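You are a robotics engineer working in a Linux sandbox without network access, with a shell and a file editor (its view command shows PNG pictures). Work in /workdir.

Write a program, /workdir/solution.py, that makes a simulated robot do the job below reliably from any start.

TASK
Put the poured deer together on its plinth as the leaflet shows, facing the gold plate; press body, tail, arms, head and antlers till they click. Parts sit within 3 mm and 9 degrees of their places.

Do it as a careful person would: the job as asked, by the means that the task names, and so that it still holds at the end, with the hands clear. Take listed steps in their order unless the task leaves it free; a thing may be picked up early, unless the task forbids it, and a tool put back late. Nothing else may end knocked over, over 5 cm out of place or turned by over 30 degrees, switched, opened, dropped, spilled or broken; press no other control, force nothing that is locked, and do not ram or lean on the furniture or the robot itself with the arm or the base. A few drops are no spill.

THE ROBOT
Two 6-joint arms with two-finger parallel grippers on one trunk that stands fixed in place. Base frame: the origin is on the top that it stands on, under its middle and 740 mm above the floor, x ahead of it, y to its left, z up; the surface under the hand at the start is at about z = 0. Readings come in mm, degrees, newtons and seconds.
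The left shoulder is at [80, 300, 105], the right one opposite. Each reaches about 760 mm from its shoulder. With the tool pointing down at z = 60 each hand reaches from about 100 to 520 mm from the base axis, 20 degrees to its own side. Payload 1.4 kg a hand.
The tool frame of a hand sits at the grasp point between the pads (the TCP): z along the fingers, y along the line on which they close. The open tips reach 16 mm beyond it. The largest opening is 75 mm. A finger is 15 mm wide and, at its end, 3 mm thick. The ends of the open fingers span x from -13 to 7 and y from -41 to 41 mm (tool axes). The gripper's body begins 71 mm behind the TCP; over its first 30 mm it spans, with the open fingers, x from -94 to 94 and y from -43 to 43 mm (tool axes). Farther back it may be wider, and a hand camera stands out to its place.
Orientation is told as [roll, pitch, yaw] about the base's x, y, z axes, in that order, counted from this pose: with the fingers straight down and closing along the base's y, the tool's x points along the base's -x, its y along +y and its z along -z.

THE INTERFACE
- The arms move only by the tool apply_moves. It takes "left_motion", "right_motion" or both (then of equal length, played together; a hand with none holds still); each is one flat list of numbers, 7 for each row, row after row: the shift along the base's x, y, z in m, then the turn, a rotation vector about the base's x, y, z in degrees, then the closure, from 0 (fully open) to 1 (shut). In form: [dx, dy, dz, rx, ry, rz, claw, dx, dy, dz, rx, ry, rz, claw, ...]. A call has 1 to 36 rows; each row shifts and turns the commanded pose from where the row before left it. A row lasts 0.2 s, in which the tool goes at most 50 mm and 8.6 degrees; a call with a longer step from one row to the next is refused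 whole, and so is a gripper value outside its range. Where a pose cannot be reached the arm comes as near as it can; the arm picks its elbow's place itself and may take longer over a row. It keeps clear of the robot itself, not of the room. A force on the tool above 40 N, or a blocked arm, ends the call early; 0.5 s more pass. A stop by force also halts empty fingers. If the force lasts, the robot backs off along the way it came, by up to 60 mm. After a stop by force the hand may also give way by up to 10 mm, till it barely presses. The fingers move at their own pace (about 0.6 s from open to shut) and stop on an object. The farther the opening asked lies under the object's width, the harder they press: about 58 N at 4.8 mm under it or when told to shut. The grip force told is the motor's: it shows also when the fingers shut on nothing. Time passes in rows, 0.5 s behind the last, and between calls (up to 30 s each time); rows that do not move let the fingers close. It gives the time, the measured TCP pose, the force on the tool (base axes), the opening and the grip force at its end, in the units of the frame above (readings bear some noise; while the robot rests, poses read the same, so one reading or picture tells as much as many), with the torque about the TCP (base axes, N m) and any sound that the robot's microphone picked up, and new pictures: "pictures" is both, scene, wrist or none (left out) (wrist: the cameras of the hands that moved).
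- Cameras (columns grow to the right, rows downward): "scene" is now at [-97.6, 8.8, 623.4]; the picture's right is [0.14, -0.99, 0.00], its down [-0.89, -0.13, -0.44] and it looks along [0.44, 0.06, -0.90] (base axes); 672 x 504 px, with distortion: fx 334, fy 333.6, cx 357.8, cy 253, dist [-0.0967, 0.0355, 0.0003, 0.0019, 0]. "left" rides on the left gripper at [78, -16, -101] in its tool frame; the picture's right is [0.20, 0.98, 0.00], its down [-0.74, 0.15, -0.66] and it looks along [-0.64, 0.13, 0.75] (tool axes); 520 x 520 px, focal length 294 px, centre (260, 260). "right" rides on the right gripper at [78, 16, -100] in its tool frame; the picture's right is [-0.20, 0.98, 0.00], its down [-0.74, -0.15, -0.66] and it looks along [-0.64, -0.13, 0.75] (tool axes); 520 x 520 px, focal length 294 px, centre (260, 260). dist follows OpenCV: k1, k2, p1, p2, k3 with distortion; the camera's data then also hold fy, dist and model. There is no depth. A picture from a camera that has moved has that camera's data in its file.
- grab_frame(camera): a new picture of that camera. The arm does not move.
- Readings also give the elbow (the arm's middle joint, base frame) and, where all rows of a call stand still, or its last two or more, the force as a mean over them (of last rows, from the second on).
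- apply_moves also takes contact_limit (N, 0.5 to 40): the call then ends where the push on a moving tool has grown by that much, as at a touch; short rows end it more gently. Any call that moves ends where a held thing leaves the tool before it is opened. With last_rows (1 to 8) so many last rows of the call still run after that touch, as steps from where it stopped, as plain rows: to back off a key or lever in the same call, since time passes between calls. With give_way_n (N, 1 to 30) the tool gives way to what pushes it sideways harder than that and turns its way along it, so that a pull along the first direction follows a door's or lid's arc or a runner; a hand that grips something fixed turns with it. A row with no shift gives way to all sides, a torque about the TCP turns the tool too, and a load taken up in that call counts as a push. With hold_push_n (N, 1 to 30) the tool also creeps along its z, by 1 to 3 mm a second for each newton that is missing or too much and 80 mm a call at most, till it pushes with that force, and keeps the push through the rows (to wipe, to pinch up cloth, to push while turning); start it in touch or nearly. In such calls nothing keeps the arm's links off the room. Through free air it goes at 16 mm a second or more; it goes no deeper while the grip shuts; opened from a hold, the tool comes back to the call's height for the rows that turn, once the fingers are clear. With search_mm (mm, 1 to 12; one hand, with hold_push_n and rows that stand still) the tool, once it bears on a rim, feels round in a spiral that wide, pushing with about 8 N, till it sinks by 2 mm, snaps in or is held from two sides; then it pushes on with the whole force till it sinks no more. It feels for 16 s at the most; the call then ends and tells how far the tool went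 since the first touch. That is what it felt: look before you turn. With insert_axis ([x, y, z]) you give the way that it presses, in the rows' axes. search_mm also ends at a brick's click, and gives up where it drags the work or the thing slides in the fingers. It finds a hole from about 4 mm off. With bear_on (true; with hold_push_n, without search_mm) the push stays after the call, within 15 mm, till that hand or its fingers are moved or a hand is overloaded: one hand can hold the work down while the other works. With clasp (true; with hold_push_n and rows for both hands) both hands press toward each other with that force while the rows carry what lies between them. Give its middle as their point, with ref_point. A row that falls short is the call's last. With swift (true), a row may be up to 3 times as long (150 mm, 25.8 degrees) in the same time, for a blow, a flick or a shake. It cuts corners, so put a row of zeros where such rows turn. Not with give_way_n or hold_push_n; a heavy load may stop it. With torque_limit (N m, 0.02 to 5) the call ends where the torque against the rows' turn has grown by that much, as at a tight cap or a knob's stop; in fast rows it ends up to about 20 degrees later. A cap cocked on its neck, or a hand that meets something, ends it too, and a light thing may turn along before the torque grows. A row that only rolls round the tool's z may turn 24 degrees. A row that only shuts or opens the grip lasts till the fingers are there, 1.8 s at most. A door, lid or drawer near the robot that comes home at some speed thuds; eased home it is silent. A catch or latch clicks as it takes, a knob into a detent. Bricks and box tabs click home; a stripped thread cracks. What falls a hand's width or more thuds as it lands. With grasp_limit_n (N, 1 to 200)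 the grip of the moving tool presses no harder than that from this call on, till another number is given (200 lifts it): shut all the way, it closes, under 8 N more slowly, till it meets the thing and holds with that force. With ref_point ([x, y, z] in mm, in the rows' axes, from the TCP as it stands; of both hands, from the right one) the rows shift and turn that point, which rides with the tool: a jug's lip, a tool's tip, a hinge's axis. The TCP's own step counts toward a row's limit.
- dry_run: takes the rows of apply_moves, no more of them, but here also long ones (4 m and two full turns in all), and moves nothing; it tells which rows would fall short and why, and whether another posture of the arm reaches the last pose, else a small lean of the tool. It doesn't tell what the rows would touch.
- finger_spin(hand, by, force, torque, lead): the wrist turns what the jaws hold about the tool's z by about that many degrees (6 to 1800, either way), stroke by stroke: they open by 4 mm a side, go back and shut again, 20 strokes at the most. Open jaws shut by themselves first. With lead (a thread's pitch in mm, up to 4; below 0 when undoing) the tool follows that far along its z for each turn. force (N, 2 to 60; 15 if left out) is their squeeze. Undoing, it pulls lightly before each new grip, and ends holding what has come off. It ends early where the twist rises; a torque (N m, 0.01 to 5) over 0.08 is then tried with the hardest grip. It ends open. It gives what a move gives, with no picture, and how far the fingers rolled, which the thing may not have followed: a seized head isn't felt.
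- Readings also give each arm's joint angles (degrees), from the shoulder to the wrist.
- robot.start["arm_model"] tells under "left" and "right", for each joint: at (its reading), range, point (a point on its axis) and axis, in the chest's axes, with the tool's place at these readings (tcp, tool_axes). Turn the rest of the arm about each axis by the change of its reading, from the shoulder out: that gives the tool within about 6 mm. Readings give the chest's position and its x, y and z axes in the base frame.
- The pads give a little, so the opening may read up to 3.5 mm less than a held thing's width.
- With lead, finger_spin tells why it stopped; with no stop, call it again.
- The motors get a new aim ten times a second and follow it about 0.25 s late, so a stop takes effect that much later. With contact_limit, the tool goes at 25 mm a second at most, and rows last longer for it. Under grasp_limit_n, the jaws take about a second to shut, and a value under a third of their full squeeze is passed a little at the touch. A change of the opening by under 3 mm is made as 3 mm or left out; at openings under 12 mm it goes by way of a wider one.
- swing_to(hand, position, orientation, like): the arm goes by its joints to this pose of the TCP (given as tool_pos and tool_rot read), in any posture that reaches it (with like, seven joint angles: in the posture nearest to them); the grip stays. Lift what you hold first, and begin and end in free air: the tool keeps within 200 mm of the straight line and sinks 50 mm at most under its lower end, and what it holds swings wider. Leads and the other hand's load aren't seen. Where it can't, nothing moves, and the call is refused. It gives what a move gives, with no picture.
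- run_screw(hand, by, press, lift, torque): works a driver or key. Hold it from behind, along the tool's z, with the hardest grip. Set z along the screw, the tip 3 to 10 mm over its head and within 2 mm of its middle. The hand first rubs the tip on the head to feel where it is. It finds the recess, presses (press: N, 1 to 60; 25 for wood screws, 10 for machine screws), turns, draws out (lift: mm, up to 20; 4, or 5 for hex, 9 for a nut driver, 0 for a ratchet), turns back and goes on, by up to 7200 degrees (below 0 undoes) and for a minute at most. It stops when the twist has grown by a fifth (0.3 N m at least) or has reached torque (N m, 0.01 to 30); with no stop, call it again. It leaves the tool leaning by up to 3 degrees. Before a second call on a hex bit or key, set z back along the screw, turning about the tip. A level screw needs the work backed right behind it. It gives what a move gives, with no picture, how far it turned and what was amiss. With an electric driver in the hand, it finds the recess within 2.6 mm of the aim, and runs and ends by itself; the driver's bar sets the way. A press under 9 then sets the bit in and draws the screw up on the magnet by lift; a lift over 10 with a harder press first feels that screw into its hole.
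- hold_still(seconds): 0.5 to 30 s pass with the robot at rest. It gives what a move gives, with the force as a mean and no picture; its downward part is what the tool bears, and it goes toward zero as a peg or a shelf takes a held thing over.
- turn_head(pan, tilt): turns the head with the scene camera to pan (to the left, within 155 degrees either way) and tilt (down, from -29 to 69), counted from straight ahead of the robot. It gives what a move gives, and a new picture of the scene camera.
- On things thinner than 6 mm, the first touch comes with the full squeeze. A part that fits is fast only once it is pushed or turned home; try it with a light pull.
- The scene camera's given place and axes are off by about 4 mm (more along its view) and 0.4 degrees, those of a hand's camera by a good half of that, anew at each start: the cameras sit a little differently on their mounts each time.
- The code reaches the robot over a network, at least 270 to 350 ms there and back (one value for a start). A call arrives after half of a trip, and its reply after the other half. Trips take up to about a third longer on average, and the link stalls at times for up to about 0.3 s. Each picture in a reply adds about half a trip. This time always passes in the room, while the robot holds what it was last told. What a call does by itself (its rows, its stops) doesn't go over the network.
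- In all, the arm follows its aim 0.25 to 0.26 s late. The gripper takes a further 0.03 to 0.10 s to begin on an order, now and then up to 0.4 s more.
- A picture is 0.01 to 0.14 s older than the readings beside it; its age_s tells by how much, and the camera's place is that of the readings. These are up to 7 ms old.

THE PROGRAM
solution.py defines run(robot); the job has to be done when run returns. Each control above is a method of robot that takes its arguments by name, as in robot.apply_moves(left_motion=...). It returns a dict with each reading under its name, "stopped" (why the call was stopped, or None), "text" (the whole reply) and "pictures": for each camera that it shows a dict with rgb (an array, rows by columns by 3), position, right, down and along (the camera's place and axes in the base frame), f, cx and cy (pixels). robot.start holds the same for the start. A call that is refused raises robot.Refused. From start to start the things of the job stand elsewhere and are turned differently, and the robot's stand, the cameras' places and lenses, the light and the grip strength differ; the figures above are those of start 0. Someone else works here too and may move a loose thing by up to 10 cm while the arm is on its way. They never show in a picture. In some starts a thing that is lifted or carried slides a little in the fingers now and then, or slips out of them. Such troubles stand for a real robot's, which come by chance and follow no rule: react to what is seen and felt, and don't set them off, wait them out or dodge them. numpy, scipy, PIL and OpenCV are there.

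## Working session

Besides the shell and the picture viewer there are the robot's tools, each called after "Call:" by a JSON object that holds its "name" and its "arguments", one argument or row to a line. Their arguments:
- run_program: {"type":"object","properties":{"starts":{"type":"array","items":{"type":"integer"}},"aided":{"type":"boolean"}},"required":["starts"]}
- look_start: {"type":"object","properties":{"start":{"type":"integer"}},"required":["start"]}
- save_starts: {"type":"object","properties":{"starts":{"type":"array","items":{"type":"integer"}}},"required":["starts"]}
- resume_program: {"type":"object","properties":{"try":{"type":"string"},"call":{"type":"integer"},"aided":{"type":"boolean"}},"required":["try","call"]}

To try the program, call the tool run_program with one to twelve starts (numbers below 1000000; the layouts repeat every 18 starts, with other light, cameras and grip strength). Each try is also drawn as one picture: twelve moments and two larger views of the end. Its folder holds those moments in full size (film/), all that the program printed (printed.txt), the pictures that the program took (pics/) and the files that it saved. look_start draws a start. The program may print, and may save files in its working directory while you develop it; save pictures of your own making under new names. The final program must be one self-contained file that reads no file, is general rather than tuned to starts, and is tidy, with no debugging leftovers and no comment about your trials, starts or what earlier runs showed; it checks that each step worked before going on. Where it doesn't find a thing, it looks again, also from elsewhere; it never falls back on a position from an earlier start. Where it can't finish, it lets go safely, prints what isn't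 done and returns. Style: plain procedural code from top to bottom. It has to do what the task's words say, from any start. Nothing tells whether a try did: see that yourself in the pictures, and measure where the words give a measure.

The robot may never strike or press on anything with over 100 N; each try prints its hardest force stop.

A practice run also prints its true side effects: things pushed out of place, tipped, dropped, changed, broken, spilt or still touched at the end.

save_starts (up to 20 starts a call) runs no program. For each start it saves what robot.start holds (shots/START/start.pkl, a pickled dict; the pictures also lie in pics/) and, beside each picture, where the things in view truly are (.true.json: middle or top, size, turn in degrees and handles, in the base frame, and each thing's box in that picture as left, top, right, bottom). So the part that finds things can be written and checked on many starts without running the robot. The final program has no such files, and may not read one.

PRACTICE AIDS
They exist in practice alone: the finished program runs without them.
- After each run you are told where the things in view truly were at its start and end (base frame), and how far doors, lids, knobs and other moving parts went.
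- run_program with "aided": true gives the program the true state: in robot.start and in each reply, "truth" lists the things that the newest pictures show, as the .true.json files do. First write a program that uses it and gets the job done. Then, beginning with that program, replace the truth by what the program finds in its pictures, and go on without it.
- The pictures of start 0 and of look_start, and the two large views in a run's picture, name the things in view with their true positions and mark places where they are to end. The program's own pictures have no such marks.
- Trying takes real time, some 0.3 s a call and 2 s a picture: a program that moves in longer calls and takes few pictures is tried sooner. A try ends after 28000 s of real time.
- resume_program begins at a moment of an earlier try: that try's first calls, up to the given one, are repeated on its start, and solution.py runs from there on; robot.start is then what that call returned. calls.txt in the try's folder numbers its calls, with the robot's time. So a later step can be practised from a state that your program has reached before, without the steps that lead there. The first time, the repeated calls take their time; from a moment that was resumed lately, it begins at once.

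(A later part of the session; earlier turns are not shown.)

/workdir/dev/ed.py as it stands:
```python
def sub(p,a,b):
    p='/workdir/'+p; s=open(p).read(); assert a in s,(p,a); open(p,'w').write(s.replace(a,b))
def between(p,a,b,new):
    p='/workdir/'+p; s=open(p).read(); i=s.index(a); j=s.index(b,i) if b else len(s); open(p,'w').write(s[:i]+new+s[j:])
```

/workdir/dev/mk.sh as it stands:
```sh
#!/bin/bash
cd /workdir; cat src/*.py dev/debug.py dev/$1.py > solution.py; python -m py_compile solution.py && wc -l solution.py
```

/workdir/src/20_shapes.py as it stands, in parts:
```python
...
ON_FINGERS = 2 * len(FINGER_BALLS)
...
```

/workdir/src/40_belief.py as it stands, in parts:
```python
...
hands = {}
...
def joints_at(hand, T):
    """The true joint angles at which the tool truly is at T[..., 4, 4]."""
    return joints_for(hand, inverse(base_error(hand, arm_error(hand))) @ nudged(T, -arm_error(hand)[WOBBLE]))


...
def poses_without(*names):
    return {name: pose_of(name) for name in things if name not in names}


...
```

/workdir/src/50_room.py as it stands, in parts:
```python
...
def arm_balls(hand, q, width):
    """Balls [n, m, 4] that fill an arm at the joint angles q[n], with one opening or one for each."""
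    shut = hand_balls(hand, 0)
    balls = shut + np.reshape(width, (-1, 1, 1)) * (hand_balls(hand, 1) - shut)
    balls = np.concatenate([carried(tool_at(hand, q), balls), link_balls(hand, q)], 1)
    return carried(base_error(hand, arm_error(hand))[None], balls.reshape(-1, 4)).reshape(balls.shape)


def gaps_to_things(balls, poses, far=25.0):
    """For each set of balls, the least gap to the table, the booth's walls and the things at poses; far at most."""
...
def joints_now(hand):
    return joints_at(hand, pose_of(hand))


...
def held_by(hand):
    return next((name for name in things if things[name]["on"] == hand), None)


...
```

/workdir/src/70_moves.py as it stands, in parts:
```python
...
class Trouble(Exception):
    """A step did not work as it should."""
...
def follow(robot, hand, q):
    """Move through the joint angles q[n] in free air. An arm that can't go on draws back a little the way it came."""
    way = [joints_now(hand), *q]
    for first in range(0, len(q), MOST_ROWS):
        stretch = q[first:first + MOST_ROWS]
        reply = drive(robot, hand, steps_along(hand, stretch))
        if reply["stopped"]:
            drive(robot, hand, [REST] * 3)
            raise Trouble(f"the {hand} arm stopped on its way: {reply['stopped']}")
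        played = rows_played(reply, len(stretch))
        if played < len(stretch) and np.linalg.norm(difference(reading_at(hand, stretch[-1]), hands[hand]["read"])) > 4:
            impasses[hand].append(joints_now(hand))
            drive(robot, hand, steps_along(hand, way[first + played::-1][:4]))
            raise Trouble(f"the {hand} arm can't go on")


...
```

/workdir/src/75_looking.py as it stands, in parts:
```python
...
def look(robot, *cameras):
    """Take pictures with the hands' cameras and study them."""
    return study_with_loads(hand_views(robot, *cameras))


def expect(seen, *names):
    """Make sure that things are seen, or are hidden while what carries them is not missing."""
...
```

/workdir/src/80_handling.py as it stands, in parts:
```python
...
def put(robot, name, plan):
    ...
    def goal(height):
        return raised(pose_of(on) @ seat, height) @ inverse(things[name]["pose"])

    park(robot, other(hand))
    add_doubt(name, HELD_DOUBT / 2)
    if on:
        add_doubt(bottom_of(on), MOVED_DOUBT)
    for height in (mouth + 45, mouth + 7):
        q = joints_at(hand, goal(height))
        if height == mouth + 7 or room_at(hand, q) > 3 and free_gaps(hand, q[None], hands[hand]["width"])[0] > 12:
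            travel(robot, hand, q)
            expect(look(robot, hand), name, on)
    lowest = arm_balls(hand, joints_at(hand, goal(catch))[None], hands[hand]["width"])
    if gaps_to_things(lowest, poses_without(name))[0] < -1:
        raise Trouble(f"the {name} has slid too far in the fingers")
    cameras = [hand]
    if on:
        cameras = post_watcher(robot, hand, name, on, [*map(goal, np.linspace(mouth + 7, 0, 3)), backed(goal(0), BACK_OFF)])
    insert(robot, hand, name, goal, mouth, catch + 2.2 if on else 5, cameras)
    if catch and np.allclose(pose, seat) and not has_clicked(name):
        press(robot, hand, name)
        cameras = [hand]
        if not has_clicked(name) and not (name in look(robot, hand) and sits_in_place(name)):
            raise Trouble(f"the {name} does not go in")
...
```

View /workdir/runs/038_start239/film.png

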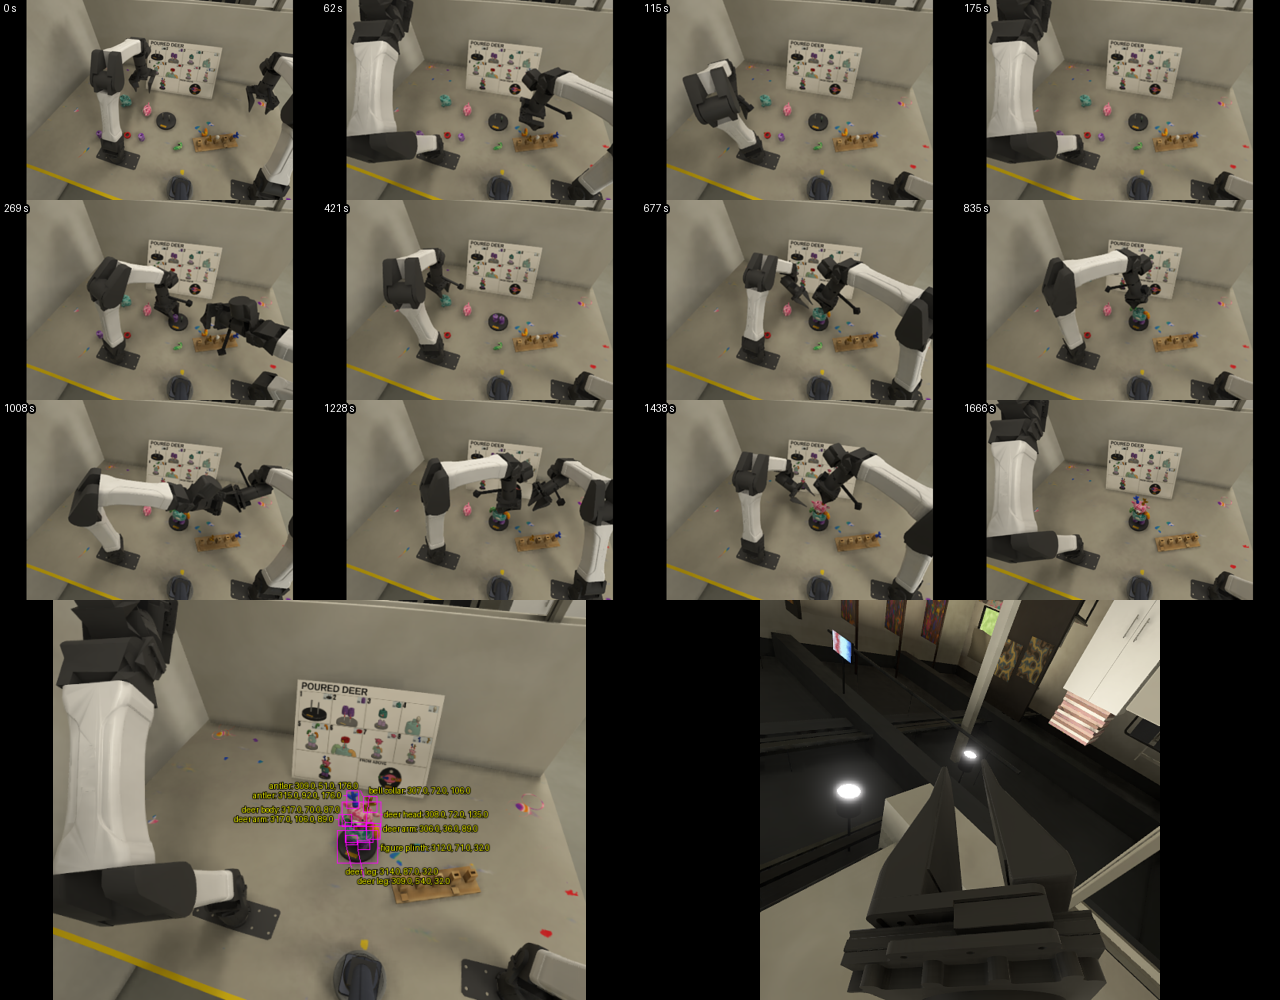

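```bash
cd /workdir && python - <<'E'
exec(open('/workdir/dev/ed.py').read())
sub('src/80_handling.py','''            expect(look(robot, hand), name, on)
    lowest = arm_balls(hand, joints_at(hand, goal(catch))[None], hands[hand]["width"])
    if gaps_to_things(lowest, poses_without(name))[0] < -1:
        raise Trouble(f"the {name} has slid too far in the fingers")
''','''            expect(look(robot, hand), name, on)
        lowest = arm_balls(hand, joints_at(hand, goal(catch))[None], hands[hand]["width"])
        if gaps_to_things(lowest, poses_without(name))[0] < -1:
            raise Trouble(f"the {name} has slid too far in the fingers")
''')
sub('src/70_moves.py','''    way = [joints_now(hand), *q]
    for first''','''    way = [joints_now(hand), *q]
    ends = arm_balls(hand, np.array([way[0], way[-1]]), hands[hand]["width"])
    now, then = gaps_to_things(ends[:, ON_FINGERS:], poses_without(held_by(hand)))
    if then < min(now, 0) - 1:
        raise Trouble(f"there is no room for the {hand} arm")
    for first''')
E
cat src/60_plans.py
```

```text
# ---------------------------------------------------------------- choosing how to bring a part

BACK_OFF, FINGER_GAP, LIFT, FIRM_PUSH = 28, 3.5, 15, 32
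SHOVE, SHOVING_WIDTH = 65, 5
TOLLS = {None: 5.0, "rack": 8.0, "hand": 6.0}
GOOD_ENOUGH = (6.5, 12, 16, 20, 23)  # costs under which no wider search for a plan is worth while

impasses = {hand: [] for hand in HANDS}


def room_at(hand, q):
    """How far true joint angles are from the arm's limits, and from those at which it could not go on."""
    apart = [np.linalg.norm(q - impasse, axis=-1) / 2 for impasse in impasses[hand]]
    return np.minimum.reduce([joint_room(q - arm_error(hand)[ZEROS]), *apart])


def tightness(room, gap):
    """The cost of working with so many degrees to the joints' stops and so many mm to other things."""
    costs = np.maximum(12 - room, 0) ** 2 / 40 + 4 * np.maximum(3.5 - room, 0)
    costs = costs + np.maximum(4 - gap, 0) ** 2 / 5 + 12 * np.maximum(0.5 - gap, 0)
    return np.where((room > -1) & (gap > -0.8), costs, np.inf)


def crowding(hand, q, width):
    """The cost of coming so near to the robot's own parts, the other arm being parked, that it may not go there."""
    gap = gaps_to_robot(hand, q, width, PARKED)
    return np.where(gap > -2, np.maximum(14 - gap, 0) ** 2 / 20, np.inf)


def lift_for(name):
    """How far a part has to be lifted to come free."""
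    return MOUTH[kind_of(name)] + 6 if things[name]["on"] in things else LIFT


def grounded(name):
    """A part's pose; where it lies on the table, without the error in its height."""
    lowest = apply(pose_of(name), SHAPES[name]["corners"])[:, 2].min()
    return raised(pose_of(name), -lowest if lowest < 2.5 else 0)


def stance_costs(hand, name, poses, grasps, widths, lift, wanted=True):
    """What it costs to take or leave a part at each of the poses with each wanted grasp; inf where that can't be done."""
    costs = np.full((len(poses), len(grasps)), np.inf)
    T = np.array(poses)[:, None] @ grasps[None]
    lowest = T[..., 2, 3] + 15 * T[..., 2, 2] - np.abs(T[..., 2, 1]) * (widths / 2 + FINGER_GAP)
    k, g = np.nonzero((T[..., 2, 2] < 0.1) & (lowest > 1) & wanted)
    T = T[k, g]
    q = np.stack([joints_at(hand, S) for S in (T, raised(T, lift), backed(T, BACK_OFF / 2), backed(T, BACK_OFF))], 1)
    room, gap, crowd, around = room_at(hand, q).min(1), np.full(len(T), 25.0), np.zeros(len(T)), poses_without(name)
    for station, finger_gap in ((0, FINGER_GAP), (1, 0), (2, FINGER_GAP), (3, FINGER_GAP), (0, 0)):
        left = np.flatnonzero(np.isfinite(tightness(room, gap) + crowd))
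        for some in (left[i:i + 2000] for i in range(0, len(left), 2000)):
            stance = hand, q[some, station], widths[g[some]] + 2 * finger_gap
            gap[some] = np.minimum(gap[some], gaps_to_things(padded(arm_balls(*stance)), around, 8))
            crowd[some] = np.maximum(crowd[some], crowding(*stance))
    costs[k, g] = tightness(room, gap) + crowd + (np.degrees(np.arccos(np.clip(-T[:, 2, 2], -1, 1))) / 45) ** 2
    return costs


def pressing_costs(hand, name, grasps):
    """What speaks against pressing a part home with each grasp: an arm that can't bear it, or a pinch far from the peg."""
    q, point = joints_at(hand, pose_of(PLACES[name][0]) @ PLACES[name][1] @ grasps), np.linalg.inv(grasps)[:, :3, 3]
    bent = q + np.clip(0.8 * FIRM_PUSH * push_torques(hand, q, point) / JOINT_SPRINGS, -MOST_LAG, MOST_LAG)
    hindered = crowding(hand, bent, 20) + np.maximum(3 - room_at(hand, bent), 0) / 2
    aside = np.linalg.norm((grasps @ (-1.5, 0, 9, 1))[:, :2], axis=1)
    return np.maximum(FIRM_PUSH - hardest_push(hand, q, point), 0) / 3 + np.minimum(hindered, 10) + np.maximum(aside - 12, 0)


def final_costs(hand, name, grasps, widths, early=True):
    """The poses on its host in which a part may be let go (early: before it clicks), and what each costs with each grasp."""
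    (host, pose), kind = PLACES[name], kind_of(name)
    poses = [pose @ standing(0, 0, 0, yaw) for yaw in range(0, 360 if kind == "leg" else 1, 15)]
    if early and kind != "leg":
        poses.append(raised(pose, CATCH.get(kind, 2.5)))
    costs = stance_costs(hand, name, [pose_of(host) @ pose for pose in poses], grasps, widths, MOUTH[kind] + 6)
    if kind in CATCH:
        possible = np.flatnonzero(np.isfinite(costs[0]))
        costs[0, possible] += pressing_costs(hand, name, grasps[possible]) if len(possible) else 0
    if kind != "leg":
        costs[1:] += 2.5
    return poses, costs


def space_around(name, spots):
    """How far each of the spots [n, 3] is from the other things and from the arms' feet."""
    gaps = np.min([distance_to(thing, apply(inverse(pose), spots)) for thing, pose in poses_without(name).items()], axis=0)
    return np.minimum(gaps, np.hypot(spots[:, 0] - 60, np.abs(spots[:, 1]) - 300) - 70)


def free_spots(name):
    """Clear spots on the table: one between the arms and one before each."""
    grid = np.array(list(product(range(150, 440, 15), range(-390, 400, 15), [20])), float)
    gaps = space_around(name, grid)
    needed = np.abs(SHAPES[name]["corners"][:, :2]).max() + 15
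    spots = [np.argmax(np.minimum(gaps, needed + 50) - 0.25 * np.linalg.norm(grid[:, :2] - wish, axis=1))
             for wish in ((240, 0), (300, 200), (300, -200))]
    return [grid[i, :2] for i in dict.fromkeys(spots) if gaps[i] > needed]


def waiting_poses(name):
    """Where a part can be put down for a new grasp: pairs of a carrier and a pose on it."""
    ups = {"arm": RESTS["arm"], "antler": RESTS["antler"], "tail": []}.get(kind_of(name), [UP])
    if "lay" in things[name] and all(angle_between(things[name]["lay"], up) > 20 for up in ups):
        ups = [*ups, things[name]["lay"]]
    poses = [(None, standing(*spot, 0, yaw) @ rest_pose(name, up))
             for up in ups for spot in free_spots(name) for yaw in range(0, 360, min(20 * len(ups), 40))]
    if kind_of(name) in PEGGED:
        poses += [("rack", pose) for pose in free_posts(name)]
    return poses


def passing_costs(giver, grasps, widths, giving, taking):
    """What it costs to pass a part from each of the grasps giving to each of the grasps taking, as far as the hands go."""
    costs = np.full((len(giving), len(taking)), np.inf)
    between = np.linalg.inv(grasps[giving])[:, None] @ grasps[taking][None]
    a, b = np.nonzero(between[..., 2, 2] < 0.5)
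    shut = padded(hand_balls(other(giver), 0))
    spread = hand_balls(other(giver), 1) - hand_balls(other(giver), 0)
    gap = np.full(len(a), 25.0)
    for giver_back, taker_back in ((0, 0), (0, 14), (14, 0)):
        left = np.flatnonzero(gap > 1.5)
        for some in (left[i:i + 2000] for i in range(0, len(left), 2000)):
            T = raised(backed(between[a[some], b[some]], taker_back), giver_back)
            balls = shut + (widths[taking[b[some]], None, None] + 2 * FINGER_GAP * (giver_back == 0)) * spread
            gap[some] = np.minimum(gap[some], gaps_to_hand(carried(T, balls), widths[giving[a[some]]] + 2 * FINGER_GAP * (giver_back > 0)))
    costs[a, b] = np.where(gap > 1.5, tightness(90, gap - 1), np.inf)
    return costs


@cache
def meeting_candidates():
    chance, T = np.random.default_rng(0), np.tile(np.eye(4), (20000, 1, 1))
    T[:, :3, :3] = Rotation.random(len(T), random_state=chance).as_matrix()
    T[:, :3, 3] = chance.uniform((170, -200, 70), (480, 200, 300), (len(T), 3))
    return T


def meeting_pose(name, giver, holds, widths):
    """A pose of the part at which both hands can work freely; holds and widths are the giver's, then the taker's."""
    poses, room = meeting_candidates(), np.full(len(meeting_candidates()), 25.0)
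    pair = list(zip((giver, other(giver)), holds, widths))
    for (hand, grasp, _), back in product(pair, (0, 45)):
        room = np.minimum(room, room_at(hand, joints_at(hand, backed(poses @ grasp, back))))
        poses, room = poses[room > 6], room[room > 6]
    poses, room = poses[:600], room[:600]
    if not len(poses):
        return None
    gap, around = np.full(len(poses), 30.0), poses_without(name)
    for (hand, grasp, width), (partner, its_grasp, its_width) in (pair, pair[::-1]):
        for back in (0, 45):
            stance = hand, joints_at(hand, backed(poses @ grasp, back)), width + 2 * FINGER_GAP
            balls = padded(arm_balls(*stance))
            apart = gaps_to_arm(balls[:, -15:], partner, joints_at(partner, poses @ its_grasp), its_width)
            gap = np.minimum.reduce([gap, gaps_to_things(balls, around, 30), gaps_to_robot(*stance, PARKED) - 15, apart + 10])
    over = np.min([np.linalg.norm(poses[:, :2, 3] - pose[:2, 3], axis=1) for pose in around.values()], axis=0)
    costs = np.where(gap > 12, -room / 8 - gap / 12 + poses[:, 2, 3] / 120 - np.minimum(over, 90) / 90, np.inf)
    return poses[costs.argmin()] if np.isfinite(costs.min()) else None


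def cheapest(costs, count):
    order = np.argsort(costs)[:count]
    return order[np.isfinite(costs[order])]


def shunning_costs(hand, grasps, shunned):
    """Grasps that are like those of plans that failed cost more."""
    turns = [np.linalg.norm((grasps - plan["grasp"])[:, :3, :3], axis=(1, 2)) for plan in shunned if plan["hand"] == hand and "width" in plan]
    return sum(4.0 * np.exp(-(turned_by / 0.7) ** 2) for turned_by in turns)


def misfit(name, pose=None):
    """How far a part is from its place: mm aside, mm too high, and degrees."""
    pose = pose_of(name) if pose is None else pose
    step = difference(pose, pose_of(PLACES[name][0]) @ PLACES[name][1])
    angle = angle_between(pose[:3, 2], UP) if kind_of(name) == "leg" else np.linalg.norm(step[3:])
    return np.hypot(*step[:2]), step[2], angle


def sits_in_place(name):
    """Tells whether a part is so far in its place that it would stay there, at its catch if it has one."""
    if PLACES[name][0] not in things:
        return False
    aside, high, angle = misfit(name)
    return aside < 3 and -3 < high < CATCH.get(kind_of(name), 2) + 2.6 and angle < 15


def plan_press(name, shunned):
    """The best hand and grasp for pressing home a part that stands in its place."""
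    grasps, widths, dislike = grasps_of(name)
    costs = np.array([stance_costs(hand, name, [pose_of(name)], grasps, widths, -misfit(name)[1])[0] + dislike
                      + 2 * pressing_costs(hand, name, grasps) + shunning_costs(hand, grasps, shunned) for hand in HANDS])
    side, number = np.unravel_index(costs.argmin(), costs.shape)
    if np.isfinite(costs.min()):
        return {"hand": HANDS[side], "grasp": grasps[number], "width": widths[number], "cost": costs.min()}
    return None


@lru_cache(maxsize=2)
def passing_table(name, giver):
    """What passing a part costs, by the taker's grasp and the giver's, as far as worked out. The last grasp is the held one."""
    return np.full((len(grasps_of(name)[0]) + 1,) * 2, np.nan, np.float32)


def fill_passing_table(name, giver, grasps, widths, giving, taking):
    table = passing_table(name, giver)
    giving = giving[np.isnan(table[np.ix_(taking, giving)]).any(0)]
    for some in (giving[i:i + 200] for i in range(0, len(giving), 200)):
        cells = np.ix_(taking, some)
        table[cells] = np.fmax(table[cells], passing_costs(giver, grasps, widths, some, taking).T)


def move_costs(ends, stays, tolls, passes, dislike):
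    """For each hand, move and grasp: what it costs to bring the part home by way of that move.

    The moves are, in this order: to the ends of the way, to the stops on it, and into each grasp of the other hand.
    Also gives what the rest costs for a hand that takes a grasp.
    """
    costs = ends
    for _ in range(5):
        ahead = {hand: costs[hand].min(0) + dislike[hand] for hand in HANDS}
        after = np.min([(stays[hand] + ahead[hand]).min(1) for hand in HANDS], axis=0) + tolls
        passed = {hand: passes[hand] + (ahead[other(hand)][:, None] + TOLLS["hand"]).astype(np.float32) for hand in HANDS}
        costs = {hand: np.vstack([ends[hand], stays[hand] + after[:, None], np.fmin(passed[hand], np.inf)], dtype=np.float32) for hand in HANDS}
    return costs, {hand: costs[hand].min(0) + dislike[hand] for hand in HANDS}


def best_start(costs):
    """The hand and the number of the grasp that cost least."""
    hand = min(HANDS, key=lambda hand: costs[hand].min())
    return hand, costs[hand].argmin()


def plan_carry(name, shunned):
    """The cheapest way to bring a part to its place. Gives its first carry: hand, grasp, and where the part goes next."""
    grasps, widths, dislike = grasps_of(name)
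    holder, stops = things[name]["on"], waiting_poses(name)
    grasps, widths = np.concatenate([grasps, [inverse(things[name]["pose"])]]), np.r_[widths, things[name].get("width", 0)]
    dislike = {hand: np.r_[dislike, np.inf] + shunning_costs(hand, grasps, shunned) for hand in HANDS}
    start, ends, stays, passes = {}, {}, {}, {}
    for hand in HANDS:
        if holder in HANDS:
            start[hand] = np.r_[np.full(len(grasps) - 1, np.inf), 0 if hand == holder else np.inf]
        else:
            start[hand] = stance_costs(hand, name, [grounded(name)], grasps, widths, lift_for(name))[0] + dislike[hand]
        finals, ends[hand] = final_costs(hand, name, grasps, widths)
        ends[hand] += shunning_costs(hand, grasps, shunned)
        stays[hand], passes[hand] = np.full((len(stops), len(grasps)), np.inf), passing_table(name, hand)
        passes[hand][:, -1] = np.nan
    moves = [(PLACES[name][0], pose) for pose in finals] + stops
    tolls, depth, plan = np.array([TOLLS[on] for on, _ in stops]), 0, None

    for _ in range(40):
        costs, ahead = move_costs(ends, stays, tolls, passes, dislike)
        totals = {hand: start[hand] + costs[hand].min(0) for hand in HANDS}
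        least = min(total.min() for total in totals.values())
        if depth < len(GOOD_ENOUGH) and least > GOOD_ENOUGH[depth]:
            for hand in HANDS:
                if depth < 2:
                    wanted = np.isfinite(start[hand]) | np.isfinite(ahead[hand]) | (depth > 0)
                    stays[hand] = stance_costs(hand, name, [pose_of(on) @ pose for on, pose in stops], grasps, widths, LIFT, wanted)
                if depth > 0:
                    takers = cheapest(ahead[other(hand)], 40 if depth < 3 else 300)
                    fill_passing_table(name, hand, grasps, widths, np.arange(len(grasps) - 1), takers)
                fill_passing_table(name, hand, grasps, widths, cheapest(start[hand], 80), cheapest(ahead[other(hand)], 400))
            depth += 1
            continue
        if not np.isfinite(least):
            break
        (hand, number), way = best_start(totals), []
        while len(way) < 6:
            move = costs[hand][:, number].argmin()
            way.append({"hand": hand, "grasp": grasps[number], "width": widths[number], "cost": least})
            if move < len(moves):
                way[-1].update(to=moves[move][0], pose=moves[move][1])
                if move < len(finals):
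                    return way[0]
                hand, number = best_start({each: stays[each][move - len(finals)] + ahead[each] for each in HANDS})
                continue
            pair = [number, move - len(moves)]
            meeting = meeting_pose(name, hand, grasps[pair], widths[pair])
            if meeting is None:
                alike = [np.linalg.norm((grasps - grasps[g])[:, :3, :3], axis=(1, 2)) < 0.35 for g in pair]
                passes[hand][np.ix_(alike[1], alike[0])] = np.inf
                break
            hand, number = other(hand), pair[1]
            way[-1].update(to=hand, pose=meeting, hold=grasps[number], span=widths[number])
    return None


def shoving_cost(name, pose, shift):
    """What speaks against pushing a part by a shift: things in its way, and a new place that is cramped or far off."""
    points, end = apply(pose, skin(name)[::12]), middle_of(name, pose) + shift
    gaps = [space_around(name, points + share * shift).min() for share in np.linspace(0, 1, 7)]
    far = min(np.linalg.norm((end - arm_base(hand))[:2]) for hand in HANDS)
    return max(min(gaps[0], 4) - min(gaps), 0) + (max(70 - gaps[-1], 0) + max(far - 360, 0) + max(170 - end[0], 0)) / 6


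def shoving_poses(name, pose, ahead, chance):
    """Poses of the tool in a part's frame, with the fingertips just behind it as it goes ahead, and what speaks against each."""
    middle, R = middle_of(name, pose), Rotation.random(12000, random_state=chance).as_matrix()
    back, aside, high = chance.uniform((0, -8, 0), (55, 8, 1), (len(R), 3)).T
    T = np.tile(np.eye(4), (len(R), 1, 1))
    T[:, :3, :3], T[:, :3, 3] = R, middle - back[:, None] * ahead + aside[:, None] * np.cross(UP, ahead) - R @ FINGERTIPS[:3]
    T[:, 2, 3] += 4 + high * (1.7 * middle[2] - 4) - middle[2]
    fit, fingers = np.flatnonzero(R[:, 2, 2] < -0.15), hand_balls("left", SHOVING_WIDTH + 2 * FINGER_GAP)[:ON_FINGERS]
    for S, least, most in ((T, 3, 8), (frame(16 * ahead) @ T, -99, -1.5), (backed(T, BACK_OFF / 2), 3, 99), (backed(T, BACK_OFF), 3, 99)):
        balls = carried(inverse(pose) @ S[fit], fingers)
        gaps = (distance_to(name, balls[..., :3].reshape(-1, 3)).reshape(-1, ON_FINGERS) - balls[..., 3]).min(1)
        fit = fit[(least < gaps) & (gaps < most)]
    return inverse(pose) @ T[fit], (2 * np.abs(R[:, :, 1] @ ahead) + np.abs(aside) / 5 + 3 * np.abs(high - 0.35))[fit]


def plan_shove(name, shunned):
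    """The best way to push a part that can't be taken hold of to a better place, or None."""
    pose, chance, best = grounded(name), np.random.default_rng(len(shunned)), {"cost": np.inf}
    for ahead in sorted(ring(0, 1, n=18), key=lambda ahead: shoving_cost(name, pose, SHOVE * ahead)):
        least = shoving_cost(name, pose, SHOVE * ahead) + sum(3 * max(plan["shift"] @ ahead / SHOVE, 0) for plan in shunned if "shift" in plan)
        if least > best["cost"]:
            continue
        grasps, dislike = shoving_poses(name, pose, ahead, chance)
        stations = [frame(share * SHOVE * ahead) @ pose for share in (0, 0.33, 0.67, 1)]
        for hand in HANDS if len(grasps) else ():
            costs = least + dislike + stance_costs(hand, name, stations, grasps, np.full(len(grasps), SHOVING_WIDTH), 5).max(0)
            if costs.min() < best["cost"]:
                best = {"hand": hand, "grasp": grasps[costs.argmin()], "shift": SHOVE * ahead, "cost": costs.min()}
    return best if "hand" in best else None


def assembly_cost(plinth):
    """What it would cost to bring home the parts that are hard to reach, with the plinth at that pose."""
    as_they_are, cost = dict(things), 0
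    things["plinth"] = {"on": None, "pose": plinth}
    for name, (host, pose) in PLACES.items():
        if kind_of(name) in CATCH:
            grasps, widths, dislike = grasps_of(name)
            cost += min(20, *((final_costs(hand, name, grasps, widths, early=False)[1] + dislike).min() for hand in HANDS))
        things[name] = {"on": host, "pose": pose}
    things.clear()
    things.update(as_they_are)
    return cost


def plan_plinth():
    """Where the arms can hardly build on the plinth as it stands: a carry that shifts and turns it a little. Else None."""
    grasps, widths, _ = grasps_of("plinth")
    start, around = pose_of("plinth"), poses_without("plinth")
    rim = np.c_[ring(8, 53), np.zeros(48)]
    least_gap = min(gaps_to_things(carried(start[None], rim + (0, 0, 22, 0)), around, 30)[0], 20)
    taking = {hand: stance_costs(hand, "plinth", [start], grasps, widths, LIFT)[0] for hand in HANDS}
    best, least = None, assembly_cost(start) - 6
    for angle, yaw in product(range(0, 360, 45), (-22, 0, 22)) if least > 8 else ():
        pose = frame(about(2, angle) @ (38, 0, 0)) @ start @ standing(0, 0, 0, yaw)
        if gaps_to_things(carried(pose[None], rim + (0, 0, 22, 0)), around, 30)[0] < least_gap:
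            continue
        costs = np.array([taking[hand] + stance_costs(hand, "plinth", [pose], grasps, widths, LIFT)[0] for hand in HANDS])
        cost = assembly_cost(pose) + costs.min() / 2 if np.isfinite(costs.min()) else np.inf
        if cost < least:
            side, number = np.unravel_index(costs.argmin(), costs.shape)
            best, least = {"hand": HANDS[side], "grasp": grasps[number], "width": widths[number], "to": None, "pose": pose}, cost
    return best
```

```bash
cd /workdir && cat dev/drop.py; cat dev/shove.py; dev/mk.sh full
```

```text
_run=run
_rng=None; _dropped=set(); _follow=follow
DROP=['first leg','body','tail','orange arm','collar','head','gold antler','blue antler']
def follow(robot,hand,q):
    name=held_by(hand)
    if name in DROP and name not in _dropped and len(q)>=10 and _tb.extract_stack()[-2].name=='travel':
        _dropped.add(name); n=_rng.integers(3,len(q))
        _follow(robot,hand,q[:n]); say('DROP',name,'from',pose_of(name)[:3,3],'up',pose_of(name)[2,:3])
        hands[hand]['closure']=float(1-(things[name]['width']+8)/75); drive(robot,hand,[REST]*4)
        hands[hand]['closure']=1.0; drive(robot,hand,[REST]*4)
        raise Trouble('forced drop')
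    return _follow(robot,hand,q)
def run(robot):
    global _rng
    _rng=np.random.default_rng(int(abs(robot.start['left_tool_pos'][2]*10+robot.start['right_tool_pos'][2]*1000)))
    DROP[:]=[n for n in ['first leg','body','tail','orange arm','green arm','collar','head','gold antler','blue antler'] if _rng.uniform()<{'first leg':0.1,'body':0.15,'tail':0.35,'collar':0.7,'head':0.6}.get(n,0.4)]; say('will drop',DROP)
    try: _run(_Spy(robot))
    except Exception: say(_tb.format_exc()); raise
    finally: dump()
_run=run
_shoved=set(); _pc=plan_carry
def plan_carry(name,shunned):
    if name in ('second leg','body','orange arm','collar','head') and name not in _shoved and things[name]['on'] is None:
        _shoved.add(name); return None
    return _pc(name,shunned)
hook('shove',lambda robot,name,plan:middle_of(name,pose_of(name)),lambda r,x,robot,name,plan:say('shoved',name,x,middle_of(name,pose_of(name)),DBG['reply']['stopped']))
def run(robot):
    try: _run(_Spy(robot))
    except Exception: say(_tb.format_exc()); raise
    finally: dump()
2969 solution.py
```

Call:
{"name": "run_program", "arguments": {
  "starts": [239,234,235,236,237,238,244,246,248,257,258,259]
}}

```text
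start 239: the program ran to its end; ended at 1480 s after 500 calls; force stops 0; side effects: none; picture: runs/039_start239/film.png
truly, at the start (base frame, mm): figure plinth middle [302.0, 137.0, 32.0], turned -95.0 degrees; deer leg middle [173.0, 225.0, 18.0], turned -47.0 degrees; deer leg middle [129.0, 431.0, 18.0], turned 48.0 degrees; bell collar middle [171.0, 305.0, 6.0], turned 159.0 degrees; deer body middle [358.0, 401.0, 37.0], turned 79.0 degrees; deer head middle [328.0, 256.0, 23.0], turned -170.0 degrees; deer tail middle [247.0, -123.0, 51.0], turned -69.0 degrees; deer arm middle [282.0, -68.0, 10.0], turned -69.0 degrees; antler middle [221.0, -88.0, 61.0], turned -159.0 degrees; deer arm middle [178.0, 46.0, 10.0], turned 17.0 degrees; antler middle [268.0, -206.0, 61.0], turned 21.0 degrees; figure parts rack middle [244.0, -125.0, 22.0], turned -69.0 degrees; deer leaflet middle [609.0, 124.0, 133.0], turned -88.0 degrees
truly, at the end (base frame, mm): figure plinth middle [302.0, 137.0, 32.0], turned -98.0 degrees; deer leg middle [305.0, 154.0, 32.0], turned 3.0 degrees; deer leg middle [300.0, 120.0, 32.0], turned -170.0 degrees; bell collar middle [297.0, 138.0, 106.0], turned -99.0 degrees; deer body middle [307.0, 137.0, 87.0], turned -98.0 degrees; deer head middle [298.0, 138.0, 135.0], turned -99.0 degrees; deer tail middle [336.0, 133.0, 74.0], turned -98.0 degrees; deer arm middle [297.0, 102.0, 89.0], turned -99.0 degrees; antler middle [298.0, 118.0, 176.0], turned -100.0 degrees; deer arm middle [307.0, 173.0, 89.0], turned -98.0 degrees; antler middle [305.0, 158.0, 176.0], turned -98.0 degrees
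collar: the collar has slid too far in the fingers
The deer is put together.

start 234: the program ran to its end; ended at 1449 s after 570 calls; force stops 0; side effects: none; picture: runs/039_start234/film.png
truly, at the start (base frame, mm): figure plinth middle [196.0, 44.0, 32.0], turned -109.0 degrees; deer leg middle [153.0, 228.0, 18.0], turned 179.0 degrees; deer leg middle [285.0, 173.0, 18.0], turned 28.0 degrees; bell collar middle [494.0, -184.0, 6.0], turned 89.0 degrees; deer body middle [345.0, 87.0, 37.0], turned -157.0 degrees; deer head middle [310.0, 409.0, 23.0], turned -176.0 degrees; deer tail middle [348.0, -90.0, 51.0], turned -91.0 degrees; deer arm middle [168.0, -120.0, 10.0], turned -53.0 degrees; antler middle [337.0, -48.0, 61.0], turned 179.0 degrees; deer arm middle [391.0, -327.0, 10.0], turned 111.0 degrees; antler middle [336.0, -174.0, 61.0], turned -1.0 degrees; deer leaflet middle [577.0, 189.0, 133.0], turned -79.0 degrees; figure parts rack middle [344.0, -90.0, 22.0], turned -91.0 degrees
truly, at the end (base frame, mm): figure plinth middle [193.0, 38.0, 32.0], turned -112.0 degrees; deer leg middle [199.0, 54.0, 32.0], turned 127.0 degrees; deer leg middle [186.0, 23.0, 32.0], turned -39.0 degrees; bell collar middle [188.0, 40.0, 106.0], turned -109.0 degrees; deer body middle [197.0, 37.0, 87.0], turned -112.0 degrees; deer head middle [189.0, 40.0, 136.0], turned -111.0 degrees; deer tail middle [224.0, 25.0, 74.0], turned -113.0 degrees; deer arm middle [179.0, 5.0, 89.0], turned -112.0 degrees; antler middle [186.0, 21.0, 176.0], turned -112.0 degrees; deer arm middle [207.0, 72.0, 89.0], turned -113.0 degrees; antler middle [201.0, 59.0, 175.0], turned -111.0 degrees
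collar: the collar is not where it should be
The deer is put together.

start 235: the program ran to its end; ended at 1653 s after 619 calls; force stops 0; side effects: none; picture: runs/039_start235/film.png
truly, at the start (base frame, mm): figure plinth middle [414.0, 221.0, 32.0], turned 7.0 degrees; deer leg middle [156.0, -31.0, 18.0], turned -61.0 degrees; deer leg middle [309.0, 7.0, 18.0], turned 111.0 degrees; bell collar middle [272.0, -104.0, 6.0], turned -22.0 degrees; deer body middle [475.0, 28.0, 37.0], turned -121.0 degrees; deer head middle [172.0, 211.0, 23.0], turned -2.0 degrees; deer tail middle [415.0, -143.0, 51.0], turned -87.0 degrees; deer arm middle [251.0, -257.0, 10.0], turned 139.0 degrees; antler middle [402.0, -102.0, 61.0], turned -177.0 degrees; deer arm middle [312.0, -178.0, 10.0], turned -42.0 degrees; antler middle [408.0, -227.0, 61.0], turned 3.0 degrees; figure parts rack middle [411.0, -143.0, 22.0], turned -87.0 degrees; deer leaflet middle [654.0, 61.0, 133.0], turned -95.0 degrees
truly, at the end (base frame, mm): figure plinth middle [413.0, 220.0, 32.0], turned 6.0 degrees; deer leg middle [396.0, 219.0, 32.0], turned 176.0 degrees; bell collar middle [413.0, 216.0, 106.0], turned 6.0 degrees; deer body middle [412.0, 225.0, 87.0], turned 6.0 degrees; deer head middle [413.0, 217.0, 136.0], turned 7.0 degrees; deer tail middle [410.0, 254.0, 74.0], turned 4.0 degrees; antler middle [431.0, 223.0, 177.0], turned 7.0 degrees; deer arm middle [377.0, 217.0, 89.0], turned 6.0 degrees; antler middle [391.0, 218.0, 175.0], turned 8.0 degrees
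green arm: the green arm has slipped out of the left hand
collar: the collar is not where it should be
The deer is put together.

start 236: the program ran to its end; ended at 1769 s after 669 calls; force stops 0; side effects: none; picture: runs/039_start236/film.png
truly, at the start (base frame, mm): figure plinth middle [202.0, 221.0, 32.0], turned -161.0 degrees; deer leg middle [286.0, -54.0, 18.0], turned -26.0 degrees; deer leg middle [273.0, 14.0, 18.0], turned -159.0 degrees; bell collar middle [409.0, -58.0, 6.0], turned -35.0 degrees; deer body middle [523.0, 247.0, 37.0], turned 31.0 degrees; deer head middle [199.0, 87.0, 23.0], turned -84.0 degrees; deer tail middle [389.0, -264.0, 51.0], turned -99.0 degrees; deer arm middle [216.0, -110.0, 10.0], turned -93.0 degrees; antler middle [384.0, -221.0, 61.0], turned 171.0 degrees; deer arm middle [221.0, -222.0, 10.0], turned 144.0 degrees; antler middle [365.0, -346.0, 61.0], turned -9.0 degrees; figure parts rack middle [385.0, -264.0, 22.0], turned -99.0 degrees; deer leaflet middle [624.0, -83.0, 133.0], turned -99.0 degrees
truly, at the end (base frame, mm): figure plinth middle [240.0, 222.0, 32.0], turned 176.0 degrees; deer leg middle [223.0, 223.0, 32.0], turned -43.0 degrees; bell collar middle [240.0, 227.0, 106.0], turned 176.0 degrees; deer body middle [240.0, 217.0, 87.0], turned 176.0 degrees; deer head middle [241.0, 226.0, 135.0], turned 175.0 degrees; deer tail middle [238.0, 188.0, 74.0], turned 175.0 degrees; deer arm middle [205.0, 225.0, 89.0], turned 176.0 degrees; antler middle [221.0, 225.0, 176.0], turned 173.0 degrees; deer arm middle [276.0, 219.0, 89.0], turned 176.0 degrees; antler middle [261.0, 221.0, 176.0], turned 174.0 degrees
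The deer is put together.

start 237: the program ran to its end; ended at 1865 s after 665 calls; force stops 0; side effects: none; picture: runs/039_start237/film.png
truly, at the start (base frame, mm): figure plinth middle [180.0, 83.0, 32.0], turned 2.0 degrees; deer leg middle [489.0, -57.0, 18.0], turned -172.0 degrees; deer leg middle [396.0, -70.0, 18.0], turned -150.0 degrees; bell collar middle [383.0, -1.0, 6.0], turned -35.0 degrees; deer body middle [510.0, 242.0, 37.0], turned 109.0 degrees; deer head middle [311.0, 356.0, 23.0], turned 159.0 degrees; deer tail middle [292.0, -172.0, 51.0], turned -96.0 degrees; deer arm middle [465.0, -321.0, 10.0], turned 153.0 degrees; antler middle [286.0, -129.0, 61.0], turned 174.0 degrees; deer arm middle [245.0, -178.0, 10.0], turned -50.0 degrees; antler middle [272.0, -254.0, 61.0], turned -6.0 degrees; figure parts rack middle [289.0, -171.0, 22.0], turned -96.0 degrees; deer leaflet middle [666.0, -35.0, 133.0], turned -91.0 degrees
truly, at the end (base frame, mm): figure plinth middle [211.0, 104.0, 32.0], turned -23.0 degrees; deer leg middle [196.0, 111.0, 32.0], turned -133.0 degrees; bell collar middle [210.0, 100.0, 106.0], turned -24.0 degrees; deer body middle [213.0, 109.0, 87.0], turned -23.0 degrees; deer head middle [209.0, 100.0, 135.0], turned -23.0 degrees; deer tail middle [225.0, 135.0, 74.0], turned -24.0 degrees; deer arm middle [244.0, 90.0, 89.0], turned -24.0 degrees; antler middle [229.0, 97.0, 176.0], turned -23.0 degrees; deer arm middle [178.0, 118.0, 89.0], turned -23.0 degrees; antler middle [191.0, 113.0, 175.0], turned -24.0 degrees
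second leg: the second leg has slipped out of the right hand
green arm: the rack came up with the green arm
head: the head has slipped out of the left hand
The deer is put together.

start 238: the program ran to its end; ended at 1441 s after 541 calls; force stops 0; side effects: none; picture: runs/039_start238/film.png
truly, at the start (base frame, mm): figure plinth middle [297.0, 70.0, 32.0], turned -147.0 degrees; deer leg middle [205.0, 260.0, 18.0], turned -176.0 degrees; deer leg middle [297.0, 230.0, 18.0], turned 80.0 degrees; bell collar middle [158.0, -118.0, 6.0], turned -125.0 degrees; deer body middle [128.0, 47.0, 37.0], turned 87.0 degrees; deer head middle [125.0, 178.0, 23.0], turned -167.0 degrees; deer tail middle [323.0, -149.0, 51.0], turned -72.0 degrees; deer arm middle [394.0, -333.0, 10.0], turned -81.0 degrees; antler middle [299.0, -113.0, 61.0], turned -162.0 degrees; deer arm middle [425.0, 74.0, 10.0], turned -63.0 degrees; antler middle [338.0, -233.0, 61.0], turned 18.0 degrees; figure parts rack middle [319.0, -150.0, 22.0], turned -72.0 degrees; deer leaflet middle [582.0, 111.0, 133.0], turned -90.0 degrees
truly, at the end (base frame, mm): figure plinth middle [298.0, 70.0, 32.0], turned -145.0 degrees; deer leg middle [312.0, 80.0, 32.0], turned 40.0 degrees; deer leg middle [284.0, 60.0, 32.0], turned -5.0 degrees; bell collar middle [295.0, 74.0, 106.0], turned -145.0 degrees; deer body middle [300.0, 66.0, 87.0], turned -145.0 degrees; deer head middle [295.0, 74.0, 135.0], turned -144.0 degrees; deer tail middle [317.0, 42.0, 74.0], turned -146.0 degrees; deer arm middle [268.0, 50.0, 89.0], turned -146.0 degrees; antler middle [282.0, 59.0, 176.0], turned -143.0 degrees; deer arm middle [327.0, 91.0, 89.0], turned -146.0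 degrees; antler middle [315.0, 83.0, 176.0], turned -143.0 degrees
The deer is put together.

start 244: the program ran to its end; ended at 1407 s after 486 calls; force stops 0; side effects: none; picture: runs/039_start244/film.png
truly, at the start (base frame, mm): figure plinth middle [204.0, 52.0, 32.0], turned 159.0 degrees; deer leg middle [384.0, 314.0, 18.0], turned -72.0 degrees; deer leg middle [423.0, 70.0, 18.0], turned 2.0 degrees; bell collar middle [227.0, -96.0, 6.0], turned -111.0 degrees; deer body middle [138.0, 209.0, 37.0], turned -167.0 degrees; deer head middle [448.0, 387.0, 23.0], turned -174.0 degrees; deer tail middle [348.0, -203.0, 51.0], turned -63.0 degrees; deer arm middle [319.0, 152.0, 10.0], turned -133.0 degrees; antler middle [319.0, -171.0, 61.0], turned -153.0 degrees; deer arm middle [228.0, -257.0, 10.0], turned 168.0 degrees; antler middle [376.0, -284.0, 61.0], turned 27.0 degrees; figure parts rack middle [345.0, -205.0, 22.0], turned -63.0 degrees; deer leaflet middle [576.0, 33.0, 133.0], turned -96.0 degrees
truly, at the end (base frame, mm): figure plinth middle [172.0, -6.0, 32.0], turned 157.0 degrees; deer leg middle [157.0, 1.0, 32.0], turned 70.0 degrees; bell collar middle [174.0, -2.0, 106.0], turned 159.0 degrees; deer body middle [170.0, -10.0, 87.0], turned 157.0 degrees; deer head middle [174.0, -2.0, 136.0], turned 157.0 degrees; deer tail middle [159.0, -37.0, 74.0], turned 158.0 degrees; deer arm middle [139.0, 9.0, 89.0], turned 157.0 degrees; antler middle [155.0, 2.0, 176.0], turned 157.0 degrees; antler middle [193.0, -14.0, 175.0], turned 158.0 degrees
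The deer is put together.

start 246: the program ran to its end; ended at 433 s after 160 calls; force stops 0; side effects: deer leg0 is still touched; picture: runs/039_start246/film.png
truly, at the start (base frame, mm): figure plinth middle [156.0, -13.0, 32.0], turned -129.0 degrees; deer leg middle [362.0, -12.0, 18.0], turned 74.0 degrees; deer leg middle [318.0, 244.0, 18.0], turned -179.0 degrees; bell collar middle [172.0, -237.0, 6.0], turned 86.0 degrees; deer body middle [221.0, 177.0, 37.0], turned -109.0 degrees; deer head middle [414.0, 275.0, 23.0], turned 144.0 degrees; deer tail middle [385.0, -221.0, 51.0], turned -101.0 degrees; deer arm middle [408.0, 73.0, 10.0], turned 78.0 degrees; antler middle [382.0, -178.0, 61.0], turned 169.0 degrees; deer arm middle [260.0, -161.0, 10.0], turned -92.0 degrees; antler middle [357.0, -301.0, 61.0], turned -11.0 degrees; figure parts rack middle [381.0, -221.0, 22.0], turned -101.0 degrees; deer leaflet middle [598.0, -53.0, 133.0], turned -85.0 degrees
truly, at the end (base frame, mm): figure plinth middle [156.0, -13.0, 32.0], turned -129.0 degrees; deer leg middle [144.0, -28.0, 91.0], turned 38.0 degrees; deer leg middle [167.0, 1.0, 32.0], turned -81.0 degrees; bell collar middle [172.0, -237.0, 6.0], turned 86.0 degrees; deer body middle [221.0, 177.0, 37.0], turned -109.0 degrees; deer head middle [414.0, 275.0, 23.0], turned 144.0 degrees; deer arm middle [260.0, -161.0, 10.0], turned -92.0 degrees; figure parts rack middle [381.0, -221.0, 22.0], turned -101.0 degrees; deer leaflet middle [598.0, -53.0, 133.0], turned -85.0 degrees
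second leg: the left arm can't go on
second leg: the left arm can't go on
second leg: the left arm can't go on
second leg: the left arm can't go on
second leg: the left arm can't go on
second leg: the left arm can't go on
second leg: the left arm can't go on
second leg: the left arm can't go on
second leg: the left arm can't go on
second leg: the left arm can't go on
Stopping: the second leg could not be brought home.
The hands could not be cleared: the left arm can't go on.
Not done: second leg, body, tail, orange arm, green arm, collar, head, gold antler, blue antler.

start 248: the program ran to its end; ended at 1811 s after 686 calls; force stops 0; side effects: none; picture: runs/039_start248/film.png
truly, at the start (base frame, mm): figure plinth middle [377.0, 95.0, 32.0], turned -167.0 degrees; deer leg middle [127.0, -8.0, 18.0], turned 115.0 degrees; deer leg middle [325.0, -11.0, 18.0], turned -63.0 degrees; bell collar middle [169.0, -175.0, 6.0], turned 44.0 degrees; deer body middle [352.0, 247.0, 37.0], turned 46.0 degrees; deer head middle [338.0, 370.0, 23.0], turned 60.0 degrees; deer tail middle [338.0, -178.0, 51.0], turned -69.0 degrees; deer arm middle [194.0, 26.0, 10.0], turned 54.0 degrees; antler middle [312.0, -143.0, 61.0], turned -159.0 degrees; deer arm middle [405.0, -177.0, 8.0], turned 112.0 degrees; antler middle [358.0, -261.0, 61.0], turned 21.0 degrees; figure parts rack middle [334.0, -180.0, 22.0], turned -69.0 degrees; deer leaflet middle [618.0, 88.0, 133.0], turned -88.0 degrees
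truly, at the end (base frame, mm): figure plinth middle [433.0, 81.0, 32.0], turned -170.0 degrees; deer leg middle [416.0, 78.0, 32.0], turned -126.0 degrees; bell collar middle [432.0, 85.0, 106.0], turned -170.0 degrees; deer body middle [434.0, 76.0, 87.0], turned -170.0 degrees; deer head middle [433.0, 85.0, 135.0], turned -169.0 degrees; deer tail middle [439.0, 47.0, 74.0], turned -169.0 degrees; deer arm middle [398.0, 75.0, 89.0], turned -171.0 degrees; antler middle [414.0, 77.0, 176.0], turned -167.0 degrees; antler middle [454.0, 86.0, 175.0], turned -168.0 degrees
tail: the right arm does not reach that far
head: the head has slipped out of the left hand
The deer is put together.

start 257: the program ran to its end; ended at 24 s after 3 calls; force stops 0; side effects: none; picture: runs/039_start257/film.png
truly, at the start (base frame, mm): figure plinth middle [302.0, 137.0, 32.0], turned -95.0 degrees; deer leg middle [173.0, 225.0, 18.0], turned -47.0 degrees; deer leg middle [129.0, 431.0, 18.0], turned 48.0 degrees; bell collar middle [171.0, 305.0, 6.0], turned 159.0 degrees; deer body middle [358.0, 401.0, 37.0], turned 79.0 degrees; deer head middle [328.0, 256.0, 23.0], turned -170.0 degrees; deer tail middle [247.0, -123.0, 51.0], turned -69.0 degrees; deer arm middle [282.0, -68.0, 10.0], turned -69.0 degrees; antler middle [221.0, -88.0, 61.0], turned -159.0 degrees; deer arm middle [178.0, 46.0, 10.0], turned 17.0 degrees; antler middle [268.0, -206.0, 61.0], turned 21.0 degrees; figure parts rack middle [244.0, -125.0, 22.0], turned -69.0 degrees; deer leaflet middle [609.0, 124.0, 133.0], turned -88.0 degrees
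truly, at the end (base frame, mm): figure plinth middle [302.0, 137.0, 32.0], turned -95.0 degrees; deer leg middle [173.0, 225.0, 18.0], turned -47.0 degrees; deer leg middle [129.0, 431.0, 18.0], turned 48.0 degrees; bell collar middle [171.0, 305.0, 6.0], turned 159.0 degrees; deer body middle [358.0, 401.0, 37.0], turned 79.0 degrees; deer head middle [328.0, 256.0, 23.0], turned -170.0 degrees; deer tail middle [247.0, -123.0, 51.0], turned -69.0 degrees; deer arm middle [282.0, -68.0, 10.0], turned -69.0 degrees; antler middle [221.0, -88.0, 61.0], turned -159.0 degrees; deer arm middle [178.0, 46.0, 10.0], turned 17.0 degrees; antler middle [268.0, -206.0, 61.0], turned 21.0 degrees; deer leaflet middle [609.0, 124.0, 133.0], turned -88.0 degrees
Stopping: no clear way for the left arm.
The hands could not be cleared: there is no room for the left arm.
Not done: first leg, second leg, body, tail, orange arm, green arm, collar, head, gold antler, blue antler.

start 258: the program ran to its end; ended at 1287 s after 490 calls; force stops 0; side effects: none; picture: runs/039_start258/film.png
truly, at the start (base frame, mm): figure plinth middle [225.0, -42.0, 32.0], turned -116.0 degrees; deer leg middle [305.0, 167.0, 18.0], turned -95.0 degrees; deer leg middle [434.0, 150.0, 18.0], turned 103.0 degrees; bell collar middle [351.0, -142.0, 6.0], turned 58.0 degrees; deer body middle [126.0, 112.0, 37.0], turned 154.0 degrees; deer head middle [465.0, 358.0, 23.0], turned 85.0 degrees; deer tail middle [449.0, -139.0, 51.0], turned -81.0 degrees; deer arm middle [307.0, 80.0, 10.0], turned -12.0 degrees; antler middle [431.0, -99.0, 61.0], turned -171.0 degrees; deer arm middle [468.0, -341.0, 10.0], turned -77.0 degrees; antler middle [450.0, -224.0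, 61.0], turned 9.0 degrees; figure parts rack middle [445.0, -140.0, 22.0], turned -81.0 degrees; deer leaflet middle [645.0, 31.0, 133.0], turned -100.0 degrees
truly, at the end (base frame, mm): figure plinth middle [224.0, -41.0, 32.0], turned -117.0 degrees; deer leg middle [216.0, -56.0, 32.0], turned 179.0 degrees; deer leg middle [232.0, -26.0, 32.0], turned 47.0 degrees; bell collar middle [220.0, -39.0, 106.0], turned -115.0 degrees; deer body middle [229.0, -43.0, 87.0], turned -117.0 degrees; deer head middle [221.0, -39.0, 135.0], turned -116.0 degrees; deer tail middle [255.0, -56.0, 74.0], turned -116.0 degrees; deer arm middle [208.0, -72.0, 89.0], turned -119.0 degrees; antler middle [216.0, -58.0, 176.0], turned -116.0 degrees; deer arm middle [241.0, -9.0, 89.0], turned -118.0 degrees; antler middle [233.0, -21.0, 176.0], turned -115.0 degrees
The deer is put together.

start 259: the program ran to its end; ended at 1532 s after 543 calls; force stops 0; side effects: none; picture: runs/039_start259/film.png
truly, at the start (base frame, mm): figure plinth middle [236.0, 231.0, 32.0], turned -56.0 degrees; deer leg middle [167.0, 116.0, 18.0], turned 32.0 degrees; deer leg middle [394.0, 91.0, 18.0], turned 17.0 degrees; bell collar middle [454.0, -288.0, 6.0], turned 14.0 degrees; deer body middle [403.0, 347.0, 37.0], turned -58.0 degrees; deer head middle [406.0, 507.0, 23.0], turned 146.0 degrees; deer tail middle [283.0, -159.0, 51.0], turned -74.0 degrees; deer arm middle [298.0, 2.0, 10.0], turned 8.0 degrees; antler middle [260.0, -122.0, 61.0], turned -164.0 degrees; deer arm middle [299.0, 60.0, 10.0], turned -155.0 degrees; antler middle [295.0, -243.0, 61.0], turned 16.0 degrees; figure parts rack middle [279.0, -160.0, 22.0], turned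 -74.0 degrees; deer leaflet middle [618.0, -10.0, 133.0], turned -83.0 degrees
truly, at the end (base frame, mm): figure plinth middle [236.0, 230.0, 32.0], turned -58.0 degrees; deer leg middle [245.0, 215.0, 32.0], turned 4.0 degrees; deer leg middle [227.0, 244.0, 32.0], turned 21.0 degrees; bell collar middle [232.0, 228.0, 106.0], turned -60.0 degrees; deer body middle [240.0, 232.0, 87.0], turned -58.0 degrees; deer head middle [232.0, 227.0, 135.0], turned -57.0 degrees; deer tail middle [264.0, 248.0, 74.0], turned -57.0 degrees; deer arm middle [255.0, 199.0, 89.0], turned -58.0 degrees; antler middle [246.0, 213.0, 176.0], turned -57.0 degrees; deer arm middle [217.0, 260.0, 89.0], turned -57.0 degrees; antler middle [224.0, 247.0, 176.0], turned -57.0 degrees
collar: the collar has slipped out of the left hand
The deer is put together.
```

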